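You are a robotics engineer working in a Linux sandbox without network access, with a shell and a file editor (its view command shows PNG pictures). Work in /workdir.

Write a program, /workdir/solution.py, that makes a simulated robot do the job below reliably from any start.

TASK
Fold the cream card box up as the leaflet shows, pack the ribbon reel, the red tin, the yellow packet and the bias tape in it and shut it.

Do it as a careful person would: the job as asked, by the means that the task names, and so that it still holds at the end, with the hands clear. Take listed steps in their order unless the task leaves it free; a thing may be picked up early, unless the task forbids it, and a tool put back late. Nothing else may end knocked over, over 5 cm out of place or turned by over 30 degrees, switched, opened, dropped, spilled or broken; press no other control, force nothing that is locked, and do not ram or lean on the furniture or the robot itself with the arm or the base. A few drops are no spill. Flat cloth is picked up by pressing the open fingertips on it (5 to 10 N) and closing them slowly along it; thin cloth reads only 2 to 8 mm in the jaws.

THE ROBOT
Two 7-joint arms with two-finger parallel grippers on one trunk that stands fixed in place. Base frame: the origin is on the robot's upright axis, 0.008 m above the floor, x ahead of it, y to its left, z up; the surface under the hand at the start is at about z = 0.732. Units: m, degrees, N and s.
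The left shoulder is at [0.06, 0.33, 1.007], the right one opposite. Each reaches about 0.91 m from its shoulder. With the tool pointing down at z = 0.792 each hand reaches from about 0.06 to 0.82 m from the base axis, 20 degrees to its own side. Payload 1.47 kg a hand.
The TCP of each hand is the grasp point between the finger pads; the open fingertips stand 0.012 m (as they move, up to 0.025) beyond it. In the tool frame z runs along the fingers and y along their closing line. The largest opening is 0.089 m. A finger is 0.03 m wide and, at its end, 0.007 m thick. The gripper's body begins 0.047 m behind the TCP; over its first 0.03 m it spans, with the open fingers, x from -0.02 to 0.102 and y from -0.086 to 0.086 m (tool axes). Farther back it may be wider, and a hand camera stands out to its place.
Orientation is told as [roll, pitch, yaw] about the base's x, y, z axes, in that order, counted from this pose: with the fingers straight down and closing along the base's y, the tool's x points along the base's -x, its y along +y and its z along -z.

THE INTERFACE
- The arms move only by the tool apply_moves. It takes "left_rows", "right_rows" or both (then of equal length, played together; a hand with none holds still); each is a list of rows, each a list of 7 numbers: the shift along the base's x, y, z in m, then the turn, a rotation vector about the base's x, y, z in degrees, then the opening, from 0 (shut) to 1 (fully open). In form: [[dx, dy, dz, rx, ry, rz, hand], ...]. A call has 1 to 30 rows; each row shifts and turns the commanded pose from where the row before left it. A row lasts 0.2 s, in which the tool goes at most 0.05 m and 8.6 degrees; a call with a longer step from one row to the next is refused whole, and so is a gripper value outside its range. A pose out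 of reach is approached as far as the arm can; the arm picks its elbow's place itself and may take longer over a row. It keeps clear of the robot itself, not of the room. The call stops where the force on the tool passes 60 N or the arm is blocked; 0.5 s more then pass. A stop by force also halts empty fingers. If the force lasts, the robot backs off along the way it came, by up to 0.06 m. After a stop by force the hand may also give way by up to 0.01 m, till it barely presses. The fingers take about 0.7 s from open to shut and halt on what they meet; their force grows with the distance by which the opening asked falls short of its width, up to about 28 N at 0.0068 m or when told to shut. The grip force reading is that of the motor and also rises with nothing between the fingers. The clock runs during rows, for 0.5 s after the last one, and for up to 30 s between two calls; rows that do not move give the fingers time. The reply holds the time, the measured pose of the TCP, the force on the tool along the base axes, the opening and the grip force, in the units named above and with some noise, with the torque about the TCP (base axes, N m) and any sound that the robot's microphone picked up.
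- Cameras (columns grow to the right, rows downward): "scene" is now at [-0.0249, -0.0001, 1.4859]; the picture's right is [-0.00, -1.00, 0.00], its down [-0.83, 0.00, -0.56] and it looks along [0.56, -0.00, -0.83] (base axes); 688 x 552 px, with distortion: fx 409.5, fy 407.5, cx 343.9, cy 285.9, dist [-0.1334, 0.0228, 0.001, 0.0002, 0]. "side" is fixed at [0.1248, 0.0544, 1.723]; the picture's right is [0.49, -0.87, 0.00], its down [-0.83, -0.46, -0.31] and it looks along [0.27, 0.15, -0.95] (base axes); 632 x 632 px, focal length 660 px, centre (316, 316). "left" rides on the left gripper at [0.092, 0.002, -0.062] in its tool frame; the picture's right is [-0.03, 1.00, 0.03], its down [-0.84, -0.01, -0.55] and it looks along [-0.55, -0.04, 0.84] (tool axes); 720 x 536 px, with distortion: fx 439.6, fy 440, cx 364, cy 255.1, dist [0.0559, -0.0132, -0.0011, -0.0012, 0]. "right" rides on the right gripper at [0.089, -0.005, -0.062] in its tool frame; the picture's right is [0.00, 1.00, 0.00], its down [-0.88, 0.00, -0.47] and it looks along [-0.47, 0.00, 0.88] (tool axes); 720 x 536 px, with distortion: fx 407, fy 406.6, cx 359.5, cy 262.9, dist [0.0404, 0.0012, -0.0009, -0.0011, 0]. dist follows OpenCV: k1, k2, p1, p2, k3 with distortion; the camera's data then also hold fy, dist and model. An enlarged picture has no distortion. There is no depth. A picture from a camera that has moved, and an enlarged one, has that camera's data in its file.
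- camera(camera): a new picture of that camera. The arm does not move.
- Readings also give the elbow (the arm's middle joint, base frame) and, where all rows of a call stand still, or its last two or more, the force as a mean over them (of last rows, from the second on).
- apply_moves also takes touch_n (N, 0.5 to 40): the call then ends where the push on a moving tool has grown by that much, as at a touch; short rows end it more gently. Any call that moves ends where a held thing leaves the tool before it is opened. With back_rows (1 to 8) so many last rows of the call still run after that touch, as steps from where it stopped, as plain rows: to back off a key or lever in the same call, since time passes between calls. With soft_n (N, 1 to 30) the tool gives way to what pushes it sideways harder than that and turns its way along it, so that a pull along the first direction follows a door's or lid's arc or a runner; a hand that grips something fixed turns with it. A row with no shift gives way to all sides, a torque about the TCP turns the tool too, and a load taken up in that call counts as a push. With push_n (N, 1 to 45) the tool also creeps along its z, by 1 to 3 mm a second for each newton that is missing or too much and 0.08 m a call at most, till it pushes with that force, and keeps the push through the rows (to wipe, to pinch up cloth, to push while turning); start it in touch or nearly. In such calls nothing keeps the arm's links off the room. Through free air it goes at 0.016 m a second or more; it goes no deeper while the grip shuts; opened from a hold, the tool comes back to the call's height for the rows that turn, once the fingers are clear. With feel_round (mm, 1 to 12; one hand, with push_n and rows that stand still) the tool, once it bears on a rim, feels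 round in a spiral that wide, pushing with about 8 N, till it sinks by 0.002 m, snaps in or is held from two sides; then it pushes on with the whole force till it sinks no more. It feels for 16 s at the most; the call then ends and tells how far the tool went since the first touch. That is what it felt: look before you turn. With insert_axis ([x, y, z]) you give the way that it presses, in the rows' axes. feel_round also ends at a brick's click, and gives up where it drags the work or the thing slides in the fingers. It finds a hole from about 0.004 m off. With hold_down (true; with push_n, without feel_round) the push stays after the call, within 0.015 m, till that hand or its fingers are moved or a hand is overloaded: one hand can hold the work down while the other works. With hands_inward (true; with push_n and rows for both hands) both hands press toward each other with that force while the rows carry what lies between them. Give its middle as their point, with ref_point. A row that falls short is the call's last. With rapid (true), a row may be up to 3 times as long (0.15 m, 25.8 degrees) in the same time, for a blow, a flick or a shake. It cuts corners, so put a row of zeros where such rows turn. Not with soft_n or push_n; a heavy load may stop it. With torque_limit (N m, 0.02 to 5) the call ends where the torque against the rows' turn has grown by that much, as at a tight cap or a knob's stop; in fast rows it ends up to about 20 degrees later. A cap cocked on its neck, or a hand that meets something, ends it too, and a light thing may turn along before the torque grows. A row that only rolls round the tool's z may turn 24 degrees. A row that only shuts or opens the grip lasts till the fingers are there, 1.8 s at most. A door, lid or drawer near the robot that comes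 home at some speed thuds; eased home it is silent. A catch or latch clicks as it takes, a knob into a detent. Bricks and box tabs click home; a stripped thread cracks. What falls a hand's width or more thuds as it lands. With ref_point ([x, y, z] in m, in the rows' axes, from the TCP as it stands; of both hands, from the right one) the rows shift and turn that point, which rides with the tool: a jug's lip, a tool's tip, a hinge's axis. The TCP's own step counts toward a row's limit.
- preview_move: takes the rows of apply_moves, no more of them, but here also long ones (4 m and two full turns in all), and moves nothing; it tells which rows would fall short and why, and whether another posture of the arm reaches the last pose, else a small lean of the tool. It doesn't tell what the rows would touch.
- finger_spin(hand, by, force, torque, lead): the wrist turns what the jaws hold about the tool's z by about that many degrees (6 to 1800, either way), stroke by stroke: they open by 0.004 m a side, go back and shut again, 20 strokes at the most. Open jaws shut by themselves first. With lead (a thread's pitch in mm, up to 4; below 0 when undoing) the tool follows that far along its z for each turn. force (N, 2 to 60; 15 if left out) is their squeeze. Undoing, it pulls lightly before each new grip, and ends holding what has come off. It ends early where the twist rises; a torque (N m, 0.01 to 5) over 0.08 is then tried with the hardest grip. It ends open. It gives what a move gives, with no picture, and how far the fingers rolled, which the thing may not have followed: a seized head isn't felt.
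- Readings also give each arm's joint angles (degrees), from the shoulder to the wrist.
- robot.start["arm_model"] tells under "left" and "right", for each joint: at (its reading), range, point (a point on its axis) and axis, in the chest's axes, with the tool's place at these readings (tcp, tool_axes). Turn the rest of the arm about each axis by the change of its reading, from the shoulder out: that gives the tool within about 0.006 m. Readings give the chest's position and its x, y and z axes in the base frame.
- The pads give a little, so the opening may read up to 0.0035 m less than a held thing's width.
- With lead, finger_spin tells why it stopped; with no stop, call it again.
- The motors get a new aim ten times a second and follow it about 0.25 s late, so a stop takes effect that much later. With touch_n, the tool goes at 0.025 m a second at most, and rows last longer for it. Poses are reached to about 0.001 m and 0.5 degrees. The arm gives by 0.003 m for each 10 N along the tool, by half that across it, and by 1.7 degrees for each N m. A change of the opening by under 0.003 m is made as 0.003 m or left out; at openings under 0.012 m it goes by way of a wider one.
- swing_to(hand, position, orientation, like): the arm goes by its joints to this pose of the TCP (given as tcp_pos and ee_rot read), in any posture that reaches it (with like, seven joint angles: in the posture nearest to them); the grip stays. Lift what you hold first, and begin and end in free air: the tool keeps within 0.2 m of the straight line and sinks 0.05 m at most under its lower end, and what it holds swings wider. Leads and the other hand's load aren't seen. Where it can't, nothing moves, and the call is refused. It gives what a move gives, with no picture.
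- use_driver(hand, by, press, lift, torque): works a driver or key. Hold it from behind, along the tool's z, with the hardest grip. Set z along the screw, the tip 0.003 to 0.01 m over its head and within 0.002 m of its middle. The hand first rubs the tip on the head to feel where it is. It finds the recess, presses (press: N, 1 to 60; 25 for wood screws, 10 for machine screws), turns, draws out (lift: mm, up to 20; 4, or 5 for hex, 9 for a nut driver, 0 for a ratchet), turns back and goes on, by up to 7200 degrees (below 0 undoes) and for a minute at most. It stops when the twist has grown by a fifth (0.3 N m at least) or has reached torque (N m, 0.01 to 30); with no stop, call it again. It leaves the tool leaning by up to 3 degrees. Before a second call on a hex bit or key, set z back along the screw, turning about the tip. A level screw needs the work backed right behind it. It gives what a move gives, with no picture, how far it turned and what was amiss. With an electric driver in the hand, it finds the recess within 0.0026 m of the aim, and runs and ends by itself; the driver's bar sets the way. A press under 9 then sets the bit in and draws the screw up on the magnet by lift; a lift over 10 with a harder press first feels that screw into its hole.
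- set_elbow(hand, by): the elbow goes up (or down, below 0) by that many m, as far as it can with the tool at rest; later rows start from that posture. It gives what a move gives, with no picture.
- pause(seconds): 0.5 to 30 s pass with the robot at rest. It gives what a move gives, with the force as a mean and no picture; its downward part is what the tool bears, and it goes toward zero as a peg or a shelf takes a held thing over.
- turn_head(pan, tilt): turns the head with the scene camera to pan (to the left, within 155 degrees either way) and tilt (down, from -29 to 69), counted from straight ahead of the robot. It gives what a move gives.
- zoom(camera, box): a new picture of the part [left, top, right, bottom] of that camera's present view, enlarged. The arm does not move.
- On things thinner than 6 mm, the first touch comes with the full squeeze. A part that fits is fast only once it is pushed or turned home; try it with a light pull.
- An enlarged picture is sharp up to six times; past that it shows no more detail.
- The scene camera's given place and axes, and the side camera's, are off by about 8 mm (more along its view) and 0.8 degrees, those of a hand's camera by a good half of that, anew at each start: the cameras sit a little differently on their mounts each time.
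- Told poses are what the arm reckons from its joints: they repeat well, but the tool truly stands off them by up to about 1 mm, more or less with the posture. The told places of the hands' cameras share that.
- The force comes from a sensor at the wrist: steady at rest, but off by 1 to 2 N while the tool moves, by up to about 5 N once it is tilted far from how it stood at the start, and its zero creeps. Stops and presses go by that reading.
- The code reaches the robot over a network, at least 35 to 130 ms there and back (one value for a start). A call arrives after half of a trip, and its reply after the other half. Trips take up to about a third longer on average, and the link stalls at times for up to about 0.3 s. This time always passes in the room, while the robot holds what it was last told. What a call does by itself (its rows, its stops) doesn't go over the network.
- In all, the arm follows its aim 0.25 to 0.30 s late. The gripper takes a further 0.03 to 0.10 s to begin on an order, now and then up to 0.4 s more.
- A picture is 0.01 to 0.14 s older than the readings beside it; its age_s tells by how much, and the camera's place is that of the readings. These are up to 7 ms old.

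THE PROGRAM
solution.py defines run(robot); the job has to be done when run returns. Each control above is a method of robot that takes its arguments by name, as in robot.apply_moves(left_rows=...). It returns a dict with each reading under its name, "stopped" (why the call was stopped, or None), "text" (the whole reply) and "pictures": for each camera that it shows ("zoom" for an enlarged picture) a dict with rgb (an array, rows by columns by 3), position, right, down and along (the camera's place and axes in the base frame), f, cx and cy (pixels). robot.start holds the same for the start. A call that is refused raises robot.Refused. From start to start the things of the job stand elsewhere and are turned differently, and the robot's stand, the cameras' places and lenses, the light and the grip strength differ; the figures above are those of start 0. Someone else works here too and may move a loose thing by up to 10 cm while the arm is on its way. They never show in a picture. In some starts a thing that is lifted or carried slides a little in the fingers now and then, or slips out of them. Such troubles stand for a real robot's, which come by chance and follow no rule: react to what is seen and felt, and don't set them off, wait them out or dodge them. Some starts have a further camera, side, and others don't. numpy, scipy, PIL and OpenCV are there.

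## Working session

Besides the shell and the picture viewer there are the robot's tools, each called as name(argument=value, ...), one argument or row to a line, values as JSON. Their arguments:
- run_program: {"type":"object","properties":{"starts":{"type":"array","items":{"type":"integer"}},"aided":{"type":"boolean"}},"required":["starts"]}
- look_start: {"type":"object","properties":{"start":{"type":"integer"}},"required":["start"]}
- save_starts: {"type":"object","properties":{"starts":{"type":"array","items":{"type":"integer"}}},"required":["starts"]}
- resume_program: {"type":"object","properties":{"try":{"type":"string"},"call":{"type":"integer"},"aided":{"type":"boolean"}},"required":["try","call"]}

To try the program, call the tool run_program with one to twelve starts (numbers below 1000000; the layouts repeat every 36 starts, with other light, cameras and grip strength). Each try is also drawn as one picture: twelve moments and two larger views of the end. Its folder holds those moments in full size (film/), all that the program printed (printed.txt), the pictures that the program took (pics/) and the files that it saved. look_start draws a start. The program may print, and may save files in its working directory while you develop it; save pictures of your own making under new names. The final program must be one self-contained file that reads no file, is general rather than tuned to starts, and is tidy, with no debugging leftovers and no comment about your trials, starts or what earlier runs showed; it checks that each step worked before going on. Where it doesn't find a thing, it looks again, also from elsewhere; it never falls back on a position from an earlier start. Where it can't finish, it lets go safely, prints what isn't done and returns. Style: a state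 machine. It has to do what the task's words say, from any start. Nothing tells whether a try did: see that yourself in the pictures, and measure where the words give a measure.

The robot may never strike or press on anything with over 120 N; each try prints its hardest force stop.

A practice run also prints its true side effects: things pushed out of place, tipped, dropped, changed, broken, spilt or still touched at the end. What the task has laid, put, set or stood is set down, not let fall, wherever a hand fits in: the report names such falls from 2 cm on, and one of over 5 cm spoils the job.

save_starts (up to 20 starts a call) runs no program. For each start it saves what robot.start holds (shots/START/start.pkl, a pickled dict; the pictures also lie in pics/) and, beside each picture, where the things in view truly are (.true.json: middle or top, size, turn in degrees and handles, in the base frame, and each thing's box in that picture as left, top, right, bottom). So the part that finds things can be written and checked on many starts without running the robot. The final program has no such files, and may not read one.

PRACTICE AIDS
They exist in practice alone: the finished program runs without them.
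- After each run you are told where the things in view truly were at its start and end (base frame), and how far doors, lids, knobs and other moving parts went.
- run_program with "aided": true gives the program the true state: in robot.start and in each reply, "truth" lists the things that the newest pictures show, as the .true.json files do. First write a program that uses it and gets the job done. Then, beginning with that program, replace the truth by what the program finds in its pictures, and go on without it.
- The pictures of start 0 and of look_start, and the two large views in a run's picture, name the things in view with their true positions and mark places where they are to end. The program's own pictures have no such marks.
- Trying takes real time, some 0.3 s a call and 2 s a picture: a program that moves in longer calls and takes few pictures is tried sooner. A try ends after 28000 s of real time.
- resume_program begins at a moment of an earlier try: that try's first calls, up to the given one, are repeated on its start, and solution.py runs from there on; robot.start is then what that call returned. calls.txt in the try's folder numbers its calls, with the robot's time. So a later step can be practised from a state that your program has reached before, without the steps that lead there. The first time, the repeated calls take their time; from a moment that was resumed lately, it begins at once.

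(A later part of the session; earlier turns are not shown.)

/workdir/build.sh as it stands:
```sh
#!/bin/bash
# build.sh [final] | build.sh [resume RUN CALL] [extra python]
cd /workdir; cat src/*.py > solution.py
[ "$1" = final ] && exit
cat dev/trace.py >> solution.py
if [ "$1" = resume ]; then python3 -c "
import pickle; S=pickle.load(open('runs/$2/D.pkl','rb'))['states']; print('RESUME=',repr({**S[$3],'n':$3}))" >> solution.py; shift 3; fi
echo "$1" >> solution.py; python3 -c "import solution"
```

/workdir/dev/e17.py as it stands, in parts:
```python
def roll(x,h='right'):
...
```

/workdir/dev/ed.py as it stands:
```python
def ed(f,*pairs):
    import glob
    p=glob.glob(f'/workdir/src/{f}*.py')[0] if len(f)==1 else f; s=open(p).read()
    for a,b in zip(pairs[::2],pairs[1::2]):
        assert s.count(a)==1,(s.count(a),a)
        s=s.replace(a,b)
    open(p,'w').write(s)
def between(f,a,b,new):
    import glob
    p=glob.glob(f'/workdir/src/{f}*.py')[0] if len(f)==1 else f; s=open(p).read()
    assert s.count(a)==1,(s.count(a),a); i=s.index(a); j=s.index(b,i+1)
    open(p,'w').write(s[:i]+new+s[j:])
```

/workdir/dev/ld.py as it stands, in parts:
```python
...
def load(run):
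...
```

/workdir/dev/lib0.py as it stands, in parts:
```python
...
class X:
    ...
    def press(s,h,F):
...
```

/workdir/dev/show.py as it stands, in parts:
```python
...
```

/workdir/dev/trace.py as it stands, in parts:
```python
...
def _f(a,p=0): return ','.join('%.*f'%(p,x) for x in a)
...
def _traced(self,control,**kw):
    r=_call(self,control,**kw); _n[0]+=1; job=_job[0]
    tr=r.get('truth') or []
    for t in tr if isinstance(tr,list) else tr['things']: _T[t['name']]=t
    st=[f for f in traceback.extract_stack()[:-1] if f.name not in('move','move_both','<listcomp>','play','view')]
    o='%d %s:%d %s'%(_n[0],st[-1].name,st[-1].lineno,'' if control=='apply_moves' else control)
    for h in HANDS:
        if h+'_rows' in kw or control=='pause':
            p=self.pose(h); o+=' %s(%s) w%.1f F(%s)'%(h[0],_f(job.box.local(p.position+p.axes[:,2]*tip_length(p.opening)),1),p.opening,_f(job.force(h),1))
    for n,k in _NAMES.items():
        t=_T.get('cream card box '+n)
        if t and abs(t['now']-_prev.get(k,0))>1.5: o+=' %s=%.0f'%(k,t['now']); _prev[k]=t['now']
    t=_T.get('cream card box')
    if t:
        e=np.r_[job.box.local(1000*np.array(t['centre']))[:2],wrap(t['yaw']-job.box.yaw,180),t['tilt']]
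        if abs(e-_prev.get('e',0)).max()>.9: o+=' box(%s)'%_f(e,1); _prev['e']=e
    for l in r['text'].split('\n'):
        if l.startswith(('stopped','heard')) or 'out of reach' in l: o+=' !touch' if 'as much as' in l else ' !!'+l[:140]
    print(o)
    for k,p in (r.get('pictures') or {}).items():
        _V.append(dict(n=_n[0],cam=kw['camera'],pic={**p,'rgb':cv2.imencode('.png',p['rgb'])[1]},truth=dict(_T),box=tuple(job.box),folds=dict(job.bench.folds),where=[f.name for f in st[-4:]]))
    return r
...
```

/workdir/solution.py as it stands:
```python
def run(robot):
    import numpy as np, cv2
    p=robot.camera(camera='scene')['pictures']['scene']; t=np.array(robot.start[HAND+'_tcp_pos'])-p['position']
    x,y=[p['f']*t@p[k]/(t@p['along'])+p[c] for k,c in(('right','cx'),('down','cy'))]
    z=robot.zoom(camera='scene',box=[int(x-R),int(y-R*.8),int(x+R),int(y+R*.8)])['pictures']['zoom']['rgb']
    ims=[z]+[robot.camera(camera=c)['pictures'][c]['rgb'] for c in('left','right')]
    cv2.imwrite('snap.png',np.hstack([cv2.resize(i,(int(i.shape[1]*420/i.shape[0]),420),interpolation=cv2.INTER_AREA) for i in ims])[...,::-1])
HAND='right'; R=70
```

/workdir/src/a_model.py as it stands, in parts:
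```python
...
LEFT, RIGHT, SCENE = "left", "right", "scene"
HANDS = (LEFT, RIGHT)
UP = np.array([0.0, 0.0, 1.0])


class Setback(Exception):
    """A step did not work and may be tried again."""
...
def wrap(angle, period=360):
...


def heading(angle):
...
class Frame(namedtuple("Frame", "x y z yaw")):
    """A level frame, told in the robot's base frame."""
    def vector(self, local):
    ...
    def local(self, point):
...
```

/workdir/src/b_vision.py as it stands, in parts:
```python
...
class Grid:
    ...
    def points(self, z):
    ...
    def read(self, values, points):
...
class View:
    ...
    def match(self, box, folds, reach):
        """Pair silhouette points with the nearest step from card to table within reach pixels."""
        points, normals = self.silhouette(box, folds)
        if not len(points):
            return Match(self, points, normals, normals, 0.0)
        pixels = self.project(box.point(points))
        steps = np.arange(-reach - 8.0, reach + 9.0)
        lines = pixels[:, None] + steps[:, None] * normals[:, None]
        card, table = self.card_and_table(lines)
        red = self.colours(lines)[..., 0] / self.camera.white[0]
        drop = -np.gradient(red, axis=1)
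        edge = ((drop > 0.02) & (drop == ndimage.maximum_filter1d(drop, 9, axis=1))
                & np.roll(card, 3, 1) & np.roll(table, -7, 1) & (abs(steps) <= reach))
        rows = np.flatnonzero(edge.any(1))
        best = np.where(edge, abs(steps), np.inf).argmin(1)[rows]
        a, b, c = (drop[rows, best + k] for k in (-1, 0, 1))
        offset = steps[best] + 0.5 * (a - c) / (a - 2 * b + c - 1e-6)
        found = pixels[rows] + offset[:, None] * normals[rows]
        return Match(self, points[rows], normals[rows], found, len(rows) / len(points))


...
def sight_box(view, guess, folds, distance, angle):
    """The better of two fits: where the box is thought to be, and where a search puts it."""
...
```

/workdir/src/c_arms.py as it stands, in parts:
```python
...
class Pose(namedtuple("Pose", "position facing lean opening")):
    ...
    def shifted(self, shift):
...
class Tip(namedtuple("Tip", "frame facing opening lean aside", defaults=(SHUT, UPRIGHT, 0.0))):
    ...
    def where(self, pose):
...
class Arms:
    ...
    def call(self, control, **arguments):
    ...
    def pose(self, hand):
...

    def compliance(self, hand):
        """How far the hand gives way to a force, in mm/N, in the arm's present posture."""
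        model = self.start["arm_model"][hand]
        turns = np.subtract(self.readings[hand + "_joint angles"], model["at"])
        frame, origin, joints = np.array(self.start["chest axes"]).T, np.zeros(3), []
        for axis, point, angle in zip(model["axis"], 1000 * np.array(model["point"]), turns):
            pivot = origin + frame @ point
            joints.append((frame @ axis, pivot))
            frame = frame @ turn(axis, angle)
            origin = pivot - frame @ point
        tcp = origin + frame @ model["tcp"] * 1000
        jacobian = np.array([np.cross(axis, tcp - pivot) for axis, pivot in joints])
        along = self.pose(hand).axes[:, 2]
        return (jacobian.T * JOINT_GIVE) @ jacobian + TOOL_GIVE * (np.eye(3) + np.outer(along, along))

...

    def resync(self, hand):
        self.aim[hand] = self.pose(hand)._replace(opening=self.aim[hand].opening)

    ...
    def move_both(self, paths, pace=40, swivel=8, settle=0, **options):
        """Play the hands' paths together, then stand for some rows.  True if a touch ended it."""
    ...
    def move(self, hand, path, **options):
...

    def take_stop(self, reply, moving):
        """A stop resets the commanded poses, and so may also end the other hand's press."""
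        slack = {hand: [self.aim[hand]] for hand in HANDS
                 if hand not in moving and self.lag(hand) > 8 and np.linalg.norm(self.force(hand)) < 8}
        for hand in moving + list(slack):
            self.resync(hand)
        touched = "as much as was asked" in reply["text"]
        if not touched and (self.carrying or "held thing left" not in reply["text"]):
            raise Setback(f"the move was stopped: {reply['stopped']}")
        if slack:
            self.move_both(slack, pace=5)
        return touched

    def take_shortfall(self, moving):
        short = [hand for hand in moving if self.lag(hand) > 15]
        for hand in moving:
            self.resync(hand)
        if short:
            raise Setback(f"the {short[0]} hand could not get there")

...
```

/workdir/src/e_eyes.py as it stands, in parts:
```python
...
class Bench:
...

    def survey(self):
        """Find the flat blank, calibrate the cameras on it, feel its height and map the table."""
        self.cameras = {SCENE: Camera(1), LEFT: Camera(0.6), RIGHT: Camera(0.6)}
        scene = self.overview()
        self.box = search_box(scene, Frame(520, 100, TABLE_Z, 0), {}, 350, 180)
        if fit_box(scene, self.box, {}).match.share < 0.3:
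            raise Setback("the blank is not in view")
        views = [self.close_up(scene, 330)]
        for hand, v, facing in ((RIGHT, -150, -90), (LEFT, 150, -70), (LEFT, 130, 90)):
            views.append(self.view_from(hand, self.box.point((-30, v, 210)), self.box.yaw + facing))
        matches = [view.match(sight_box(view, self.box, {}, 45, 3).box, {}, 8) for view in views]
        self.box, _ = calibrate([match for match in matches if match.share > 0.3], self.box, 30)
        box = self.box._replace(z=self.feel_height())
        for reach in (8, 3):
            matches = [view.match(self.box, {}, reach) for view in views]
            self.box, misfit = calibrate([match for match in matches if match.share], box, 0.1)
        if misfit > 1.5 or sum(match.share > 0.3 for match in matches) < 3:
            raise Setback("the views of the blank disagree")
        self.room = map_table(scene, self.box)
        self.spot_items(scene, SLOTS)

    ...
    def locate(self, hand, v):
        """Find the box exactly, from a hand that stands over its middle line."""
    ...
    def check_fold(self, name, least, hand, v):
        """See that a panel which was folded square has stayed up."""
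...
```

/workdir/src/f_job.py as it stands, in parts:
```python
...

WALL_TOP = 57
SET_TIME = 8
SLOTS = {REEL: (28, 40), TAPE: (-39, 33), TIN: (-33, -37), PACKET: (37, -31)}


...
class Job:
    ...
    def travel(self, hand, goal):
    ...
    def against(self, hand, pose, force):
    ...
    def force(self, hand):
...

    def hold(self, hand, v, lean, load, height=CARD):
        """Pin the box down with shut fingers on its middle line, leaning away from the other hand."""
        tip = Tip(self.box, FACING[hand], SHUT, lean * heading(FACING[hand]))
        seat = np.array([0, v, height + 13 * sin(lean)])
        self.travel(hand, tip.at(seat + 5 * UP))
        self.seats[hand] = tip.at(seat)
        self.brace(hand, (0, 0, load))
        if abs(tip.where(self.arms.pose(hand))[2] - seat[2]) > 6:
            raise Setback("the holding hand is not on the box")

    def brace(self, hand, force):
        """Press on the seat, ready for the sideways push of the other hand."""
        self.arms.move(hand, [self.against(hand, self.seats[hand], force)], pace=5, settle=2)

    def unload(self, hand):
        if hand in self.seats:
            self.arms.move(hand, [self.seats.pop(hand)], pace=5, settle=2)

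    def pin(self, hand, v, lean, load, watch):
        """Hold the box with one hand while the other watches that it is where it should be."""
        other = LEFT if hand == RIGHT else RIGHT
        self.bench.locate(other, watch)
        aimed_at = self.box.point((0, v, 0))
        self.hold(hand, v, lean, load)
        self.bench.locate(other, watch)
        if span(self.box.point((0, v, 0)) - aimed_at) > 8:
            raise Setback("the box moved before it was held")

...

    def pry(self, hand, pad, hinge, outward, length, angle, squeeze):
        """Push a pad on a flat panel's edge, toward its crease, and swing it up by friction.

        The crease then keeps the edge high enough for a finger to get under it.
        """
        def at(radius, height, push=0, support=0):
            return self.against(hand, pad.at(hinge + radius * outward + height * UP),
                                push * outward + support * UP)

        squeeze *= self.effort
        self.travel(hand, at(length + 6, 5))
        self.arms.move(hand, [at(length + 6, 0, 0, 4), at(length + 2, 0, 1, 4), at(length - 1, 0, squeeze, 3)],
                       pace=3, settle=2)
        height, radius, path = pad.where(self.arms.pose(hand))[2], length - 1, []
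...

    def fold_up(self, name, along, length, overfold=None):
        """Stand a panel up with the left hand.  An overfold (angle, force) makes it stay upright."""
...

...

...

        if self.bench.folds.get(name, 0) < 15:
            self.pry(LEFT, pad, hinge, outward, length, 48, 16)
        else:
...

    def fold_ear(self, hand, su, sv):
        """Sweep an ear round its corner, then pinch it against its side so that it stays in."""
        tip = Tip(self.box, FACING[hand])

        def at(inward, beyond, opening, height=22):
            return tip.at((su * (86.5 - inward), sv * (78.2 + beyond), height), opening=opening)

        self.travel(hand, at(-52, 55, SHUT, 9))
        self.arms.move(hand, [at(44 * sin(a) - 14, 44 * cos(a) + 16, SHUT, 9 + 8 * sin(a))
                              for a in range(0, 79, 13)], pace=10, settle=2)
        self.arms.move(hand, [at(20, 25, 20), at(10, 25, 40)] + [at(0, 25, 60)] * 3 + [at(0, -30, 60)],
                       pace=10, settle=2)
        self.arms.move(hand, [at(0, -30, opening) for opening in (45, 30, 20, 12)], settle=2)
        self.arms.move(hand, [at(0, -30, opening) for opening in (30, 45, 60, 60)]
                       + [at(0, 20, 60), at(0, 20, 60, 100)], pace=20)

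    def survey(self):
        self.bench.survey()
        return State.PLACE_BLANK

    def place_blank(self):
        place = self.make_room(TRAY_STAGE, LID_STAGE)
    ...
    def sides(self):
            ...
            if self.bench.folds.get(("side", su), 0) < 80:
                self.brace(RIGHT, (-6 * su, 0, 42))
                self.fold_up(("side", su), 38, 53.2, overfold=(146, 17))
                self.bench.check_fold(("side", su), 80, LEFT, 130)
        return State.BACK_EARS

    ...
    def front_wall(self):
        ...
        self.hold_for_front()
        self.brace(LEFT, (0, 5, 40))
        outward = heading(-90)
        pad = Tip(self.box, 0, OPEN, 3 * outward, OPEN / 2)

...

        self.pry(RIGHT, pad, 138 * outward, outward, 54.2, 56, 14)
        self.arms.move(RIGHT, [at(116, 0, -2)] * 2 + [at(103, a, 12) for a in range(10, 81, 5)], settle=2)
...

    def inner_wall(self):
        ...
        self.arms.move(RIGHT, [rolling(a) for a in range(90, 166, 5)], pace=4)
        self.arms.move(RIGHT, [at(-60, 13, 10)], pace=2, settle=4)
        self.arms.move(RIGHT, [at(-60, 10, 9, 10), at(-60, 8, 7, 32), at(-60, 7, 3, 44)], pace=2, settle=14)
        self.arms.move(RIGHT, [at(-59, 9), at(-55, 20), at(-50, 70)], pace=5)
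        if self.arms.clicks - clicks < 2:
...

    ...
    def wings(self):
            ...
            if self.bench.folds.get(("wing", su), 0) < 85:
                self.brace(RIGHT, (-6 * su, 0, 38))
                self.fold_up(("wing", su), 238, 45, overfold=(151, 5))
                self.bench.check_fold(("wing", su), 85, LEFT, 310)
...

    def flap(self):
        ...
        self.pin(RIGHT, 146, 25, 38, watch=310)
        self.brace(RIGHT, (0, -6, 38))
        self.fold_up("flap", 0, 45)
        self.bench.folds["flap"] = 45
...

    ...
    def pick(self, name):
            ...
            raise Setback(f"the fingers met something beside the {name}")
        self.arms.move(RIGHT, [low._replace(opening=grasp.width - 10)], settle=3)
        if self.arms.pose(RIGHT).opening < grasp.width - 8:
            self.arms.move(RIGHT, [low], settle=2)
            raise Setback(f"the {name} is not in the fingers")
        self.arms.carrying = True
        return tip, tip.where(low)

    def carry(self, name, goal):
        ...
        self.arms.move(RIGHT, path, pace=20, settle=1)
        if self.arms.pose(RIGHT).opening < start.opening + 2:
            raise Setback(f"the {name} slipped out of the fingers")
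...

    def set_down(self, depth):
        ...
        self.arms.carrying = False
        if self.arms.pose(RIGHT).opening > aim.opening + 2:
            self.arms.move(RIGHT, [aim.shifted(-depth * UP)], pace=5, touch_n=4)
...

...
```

View /workdir/runs/062_start3/snap.png

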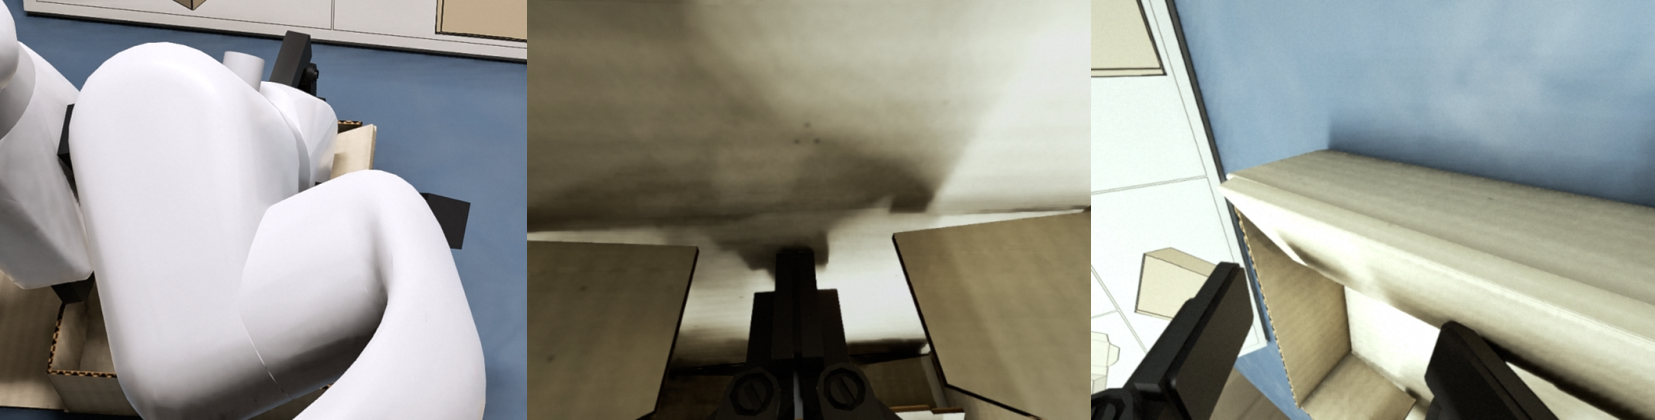

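```bash
cd /workdir
cat > dev/tloc.py <<'E'
exec(open('/workdir/dev/ld.py').read())
from multiprocessing import Pool
pat=sys.argv[1]; D=float(sys.argv[2])
def one(d):
    run=d.split('/')[-2]; V,S=load(run); out=[]; rng=np.random.default_rng(0)
    for v in V:
        if 'locate' not in v['where']: continue
        t=v['truth']['cream card box']; f=dict(v['folds'])
        for su in(1,-1):
            if f.get(('side',su)):
                for sv in(1,-1): f.setdefault(('ear',su,sv),-13)
        g=Frame(*(v['box']+np.r_[D*rng.uniform(.3,1)*heading(rng.uniform(0,360)),D*.15*rng.uniform(-1,1)]))
        r=sight_box(v['view'],g,f,110,21); e=np.r_[r.box.local(1000*np.array(t['centre']))[:2],wrap(t['yaw']-r.box.yaw,180)]
        out.append((run,v['n'],v['where'][0],len(r.match.points),r.match.share,r.doubt,e))
    return out
R=sum(Pool(8).map(one,sorted(glob.glob(f'/workdir/runs/{pat}/D.pkl'))),[])
for r in R:
    if abs(r[-1]).max()>2.2 or r[4]<.3 or r[5]>2: print(*r[:4],'%.2f %.1f'%r[4:6],r[6])
print(len(R),np.median([abs(r[-1]) for r in R],0))
E
nproc; time python3 dev/tloc.py '05[5-9]*' 0; python3 - <<'E'
exec(open('/workdir/dev/ed.py').read())
ed('b','''        edge = ((drop > 0.02) & (drop == ndimage.maximum_filter1d(drop, 9, axis=1))
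                & np.roll(card, 3, 1) & np.roll(table, -7, 1) & (abs(steps) <= reach))''','''        behind = table | (~card & (points[:, 2:] <= CARD))
        edge = ((drop > 0.02) & (drop == ndimage.maximum_filter1d(drop, 9, axis=1))
                & np.roll(card, 3, 1) & np.roll(behind, -7, 1) & (abs(steps) <= reach))''',
'''"""Pair silhouette points with the nearest step from card to table within reach pixels."""''','''"""Pair silhouette points with the nearest end of the card within reach pixels.

        Behind it lies the table, or for flat panels, which may overhang, anything else.
        """''')
E
python3 dev/tloc.py '05[5-9]*' 0
```

```text
2
057_start12 190 w 180 0.74 2.0 [ 0.  -0.6 -0. ]
058_start3 143 w 206 0.70 1.3 [-2.2 -1.6  0.2]
058_start3 151 w 162 0.55 1.3 [-2.4  0.3 -0. ]
058_start3 202 w 89 0.37 2.7 [-1.2 -1.4 -0.2]
058_start3 206 w 143 0.51 1.4 [-2.2 -2.3 -0.6]
059_start16 98 fold_ears 69 0.25 1.2 [ 0.  -0.6  0.6]
059_start16 106 fold_ears 59 0.23 1.1 [0.4 0.4 0.6]
059_start16 115 hold_for_front 75 0.26 0.7 [ 0.5  0.1 -0.3]
059_start21 215 w 131 0.56 2.0 [1.  1.  0.4]
059_start22 171 w 213 0.74 2.2 [-0.5  0.4 -0.4]
059_start27 75 sides 71 0.29 1.0 [0.6 0.  0.5]
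059_start27 103 fold_ears 62 0.26 1.3 [ 1.  -0.9 -0.2]
197 [0.6 0.5 0.3]
057_start12 190 w 182 0.75 2.0 [ 0.  -0.3 -0. ]
058_start3 151 w 162 0.55 1.3 [-2.4  0.3 -0. ]
058_start3 202 w 90 0.38 2.7 [-1.2 -1.5 -0.2]
058_start3 206 w 147 0.53 1.4 [-2.2 -2.3 -0.6]
059_start21 215 w 132 0.56 2.0 [1.  1.  0.4]
059_start22 171 w 214 0.74 2.2 [-0.5  0.5 -0.4]
197 [0.6 0.5 0.3]
real	0m15.694s
user	0m28.725s
sys	0m1.648s
```

```bash
cd /workdir && python3 dev/tloc.py '05[5-9]*' 100; python3 - <<'E'
exec(open('/workdir/dev/ed.py').read())
between('c','    def take_stop(','    def take_shortfall','''    def take_stop(self, reply, moving):
        """A stop resets the commanded poses, and so also ends the other hand's press."""
        slack = {hand: [self.aim[hand]] for hand in HANDS if hand not in moving and self.lag(hand) > 8}
        if slack:
            self.call("pause", seconds=0.5)
            slack = {hand: path for hand, path in slack.items() if self.force(hand)[2] < 12}
        for hand in moving + list(slack):
            self.resync(hand)
        touched = "as much as was asked" in reply["text"]
        if not touched and (self.carrying or "held thing left" not in reply["text"]):
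            raise Setback(f"the move was stopped: {reply['stopped']}")
        if slack:
            self.move_both(slack, pace=5)
        return touched

''')
ed('c','''    def resync(self''','''    def bear(self, hand, force):
        """Correct the aim of a hand that presses on something, till it feels that force."""
        for _ in range(5):
            missing = force - self.force(hand)
            if np.linalg.norm(missing) < 2.5:
                return
            step = missing * min(1, 20 / np.linalg.norm(missing))
            self.move(hand, [self.against(hand, self.aim[hand], step)], pace=5, settle=2)

    def resync(self''')
between('f','    def hold(self','    def unload','''    def hold(self, hand, v, lean, load, height=CARD):
        """Pin the box down with shut fingers on its middle line, leaning away from the other hand."""
        tip = Tip(self.box, FACING[hand], SHUT, lean * heading(FACING[hand]))
        seat = tip.at((0, v, height + 13 * sin(lean)))
        self.travel(hand, seat.shifted(5 * UP))
        self.seats[hand] = seat
        self.arms.move(hand, [self.against(hand, seat, (0, 0, load / 2))], pace=5, settle=2)
        self.brace(hand, (0, 0, load))

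    def brace(self, hand, force):
        """Press on the seat, ready for the sideways push of the other hand."""
        if abs(self.arms.pose(hand).position[2] - self.seats[hand].position[2]) > 4:
            raise Setback("the holding hand is not on the box")
        self.arms.bear(hand, self.box.vector(force))

''')
between('f','    def pry(self','    def fold_up','''    def pry(self, hand, pad, hinge, outward, length, angle):
        """Push a pad on a flat panel's edge, toward its crease, and swing it up by friction.

        The crease then keeps the edge high enough for a finger to get under it.
        Where the pad slips off, it pushes harder.
        """
        def at(radius, height, push=0, support=0):
            return self.against(hand, pad.at(hinge + radius * outward + height * UP),
                                push * outward + support * UP)

        def swung(a):
            bend = min(a / 15, 1) * CREASE_TORQUE / length
            return at((length - 1) * cos(a), base + (length - 1) * sin(a),
                      extra + squeeze * cos(a) + bend * sin(a), squeeze * sin(a) - bend * cos(a))

        self.travel(hand, at(length + 6, 5))
        for squeeze, load in ((16, 42), (19, 46), (22, 50)):
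            self.brace(OTHER[hand], load * UP - 0.45 * squeeze * outward)
            extra, approach = 0, [at(length + 6, 0, 0, 4), at(length + 2, 0, 1, 4)]
            for path in (approach, []):
                self.arms.move(hand, path + [at(length - 1, 0, squeeze + extra, 3)], pace=3, settle=2)
                extra += np.clip(squeeze - self.force(hand) @ outward, -5, 5)
            base = pad.where(self.arms.pose(hand))[2]
            self.arms.move(hand, [swung(a) for a in range(0, angle + 1, 4)])
            lifted = self.force(hand) @ outward > 2
            self.arms.move(hand, [at((length + 3) * cos(0.8 * angle), (length + 3) * sin(0.8 * angle)),
                                  at(length + 6, length * sin(0.4 * angle))])
            if lifted:
                return
        raise Setback("the pad slips off the card's edge")

''')
between('f','    def fold_ear(self','    def survey','''    def fold_ear(self, hand, su, sv):
        """Sweep an ear round its corner and pinch it against its side, so that it stays in.

        That makes the side sag, so the outer finger stands it upright again.
        """
        tip = Tip(self.box, FACING[hand])

        def at(inward, beyond, opening, height=22):
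            return tip.at((su * (86.5 - inward), sv * (78.2 + beyond), height), opening=opening)

        self.travel(hand, at(-52, 55, SHUT, 9))
        self.arms.move(hand, [at(44 * sin(a) - 14, 44 * cos(a) + 16, SHUT, 9 + 8 * sin(a))
                              for a in range(0, 79, 13)], pace=10, settle=2)
        self.arms.move(hand, [at(20, 25, 20), at(10, 25, 40)] + [at(0, 25, 60)] * 3 + [at(0, -30, 60)],
                       pace=10, settle=2)
        self.arms.move(hand, [at(0, -30, opening) for opening in (45, 30, 20, 12)], settle=2)
        self.arms.move(hand, [at(0, -30, opening) for opening in (30, 45, 60, 80, 80)]
                       + [at(36, -30, 80, 40), at(40, -30, 80, 40)], pace=8, settle=2)
        self.arms.move(hand, [at(34, -30, 80, 42), at(34, -30, 80, 100)], pace=20)

''')
ed('a','HANDS = (LEFT, RIGHT)\n','HANDS = (LEFT, RIGHT)\nOTHER = {LEFT: RIGHT, RIGHT: LEFT}\n')
ed('f',"SET_TIME = 8\n","SET_TIME = 8\nCREASE_TORQUE = 210\n",
"length, 48, 16)","length, 48)","54.2, 56, 14)","54.2, 56)",
"        other = LEFT if hand == RIGHT else RIGHT\n        self.bench.locate(other, watch)","        self.bench.locate(OTHER[hand], watch)","locate(other, watch)","locate(OTHER[hand], watch)",
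"                self.brace(RIGHT, (-6 * su, 0, 42))\n","","                self.brace(RIGHT, (-6 * su, 0, 38))\n","",
"        self.brace(LEFT, (0, 5, 40))\n","","        self.brace(RIGHT, (0, -6, 38))\n","",
'''                self.bench.check_fold(("side", su), 80''','''                self.bench.folds.update({("ear", su, sv): EAR_SPLAY for sv in (BACK, FRONT)})
                self.bench.check_fold(("side", su), 80''',"WALL_TOP = 57\n","WALL_TOP = 57\nEAR_SPLAY = -13\n",
'''        self.arms.move(RIGHT, [at(-60, 13, 10)], pace=2, settle=4)
        self.arms.move(RIGHT, [at(-60, 10, 9, 10), at(-60, 8, 7, 32), at(-60, 7, 3, 44)], pace=2, settle=14)
''','''        for push in (10, 14, 18):
            self.arms.move(RIGHT, [at(-60, 13, push)], pace=2, settle=10)
            self.arms.move(RIGHT, [at(-60, 10, push - 1, 10), at(-60, 8, push - 3, 32), at(-60, 7, push - 7, 44)],
                           pace=2, settle=10)
            if self.arms.clicks - clicks >= 2:
                break
''',
'''        self.arms.move(RIGHT, [low._replace(opening=grasp.width - 10)], settle=3)
        if self.arms.pose(RIGHT).opening < grasp.width - 8:
            self.arms.move(RIGHT, [low], settle=2)
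            raise Setback(f"the {name} is not in the fingers")
        self.arms.carrying = True
        return tip, tip.where(low)
''','''        # The packet would crush in a hard grip, and the jaws make small steps only from wider open.
        for opening in grasp.width - np.arange(4, 12, 1.5):
            self.arms.move(RIGHT, [low._replace(opening=opening + slack) for slack in (4, 4, 4, 0)], settle=3)
            if self.arms.grip(RIGHT) > 3.5:
                self.arms.carrying = True
                return tip, tip.where(low)
        self.arms.move(RIGHT, [low], settle=2)
        raise Setback(f"the {name} is not in the fingers")
''',
"self.arms.pose(RIGHT).opening < start.opening + 2","self.arms.grip(RIGHT) < 1",
"self.arms.pose(RIGHT).opening > aim.opening + 2","self.arms.grip(RIGHT) >= 1")
ed('c','''    def compliance(self''','''    def grip(self, hand):
        return self.readings[hand + "_grasp_force"]

    def compliance(self''')
ed('dev/trace.py',"_f(job.force(h),1))\n","_f(job.force(h),1))\n            if self.grip(h)>1 and 20<p.opening<85: o+=' g%.1f'%self.grip(h)\n")
E
./build.sh "ONCE()"; python3 dev/show.py 059_start22:-2 059_start21:-2
```

```text
055_start12 69 back_ears 68 0.25 1.4 [13.   9.8  7. ]
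055_start12 128 hold_for_front 92 0.43 2.7 [-0.5 26.8 -0.2]
055_start12 133 hold_for_front 84 0.40 4.7 [-0.6 23.7 -0.1]
055_start12 152 hold_for_front 99 0.45 2.0 [-1.  32.9  0.2]
055_start12 175 hold_for_front 95 0.43 2.1 [-0.9 35.   0.3]
055_start12 204 hold_for_front 92 0.42 2.8 [-0.6 34.  -0.5]
056_start12 131 hold_for_front 91 0.43 2.7 [ 0.7 20.7 -0. ]
056_start12 201 hold_for_front 114 0.59 1.2 [  0.  -16.8  -0.3]
057_start12 190 w 172 0.74 2.1 [-0.2  0.1 -0.1]
058_start16 125 front_ears 24 0.08 1.6 [ 89.3 -36.3  18. ]
058_start22 47 w 80 0.27 2.9 [ 0.4 57.8 -0.3]
058_start22 55 back_ears 25 0.10 6.4 [-69.6 -42.  -17.9]
058_start3 76 w 53 0.19 2.8 [ 1.4 62.2 -0.8]
058_start3 151 w 162 0.55 1.3 [-2.4  0.3 -0. ]
058_start3 202 w 90 0.38 2.7 [-1.2 -1.4 -0.2]
058_start3 206 w 141 0.51 1.4 [-2.3 -2.3 -0.6]
059_start14 110 hold_for_front 98 0.45 0.9 [-5.9  0.6 -1.5]
059_start16 77 sides 78 0.30 1.6 [13.1  2.5  3.7]
059_start16 110 hold_for_front 170 0.59 1.0 [-4.   0.7 -0.4]
059_start16 123 fold_ears 113 0.40 1.3 [-2.9 -0.4 -0.9]
059_start21 215 w 131 0.56 2.1 [0.9 0.9 0.4]
059_start22 48 sides 90 0.30 2.1 [ 0.9 93.1 -0.3]
059_start22 56 fold_ears 37 0.12 5.5 [23.6 62.9 -4.6]
059_start22 171 w 212 0.73 2.2 [-0.5  0.2 -0.4]
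059_start27 75 sides 46 0.17 5.2 [ 3.4 63.4  1.1]
059_start27 87 sides 47 0.17 5.3 [ 3.9 58.3 -0.4]
059_start27 95 fold_ears 32 0.10 4.9 [-24.8  86.9   7.3]
059_start3 66 sides 58 0.21 8.8 [-0.6 64.7 -1.7]
059_start33 125 fold_ears 38 0.14 2.3 [-19.2  -2.3  -5.7]
197 [0.7 0.5 0.3]
059_start22:-2 261 [223.  206.2 198.2] 0.3204582631587982 0.28187919463087246
059_start21:-2 305 [213.7 197.1 193.7] 0.3887507915496826 0.5157232704402516
```

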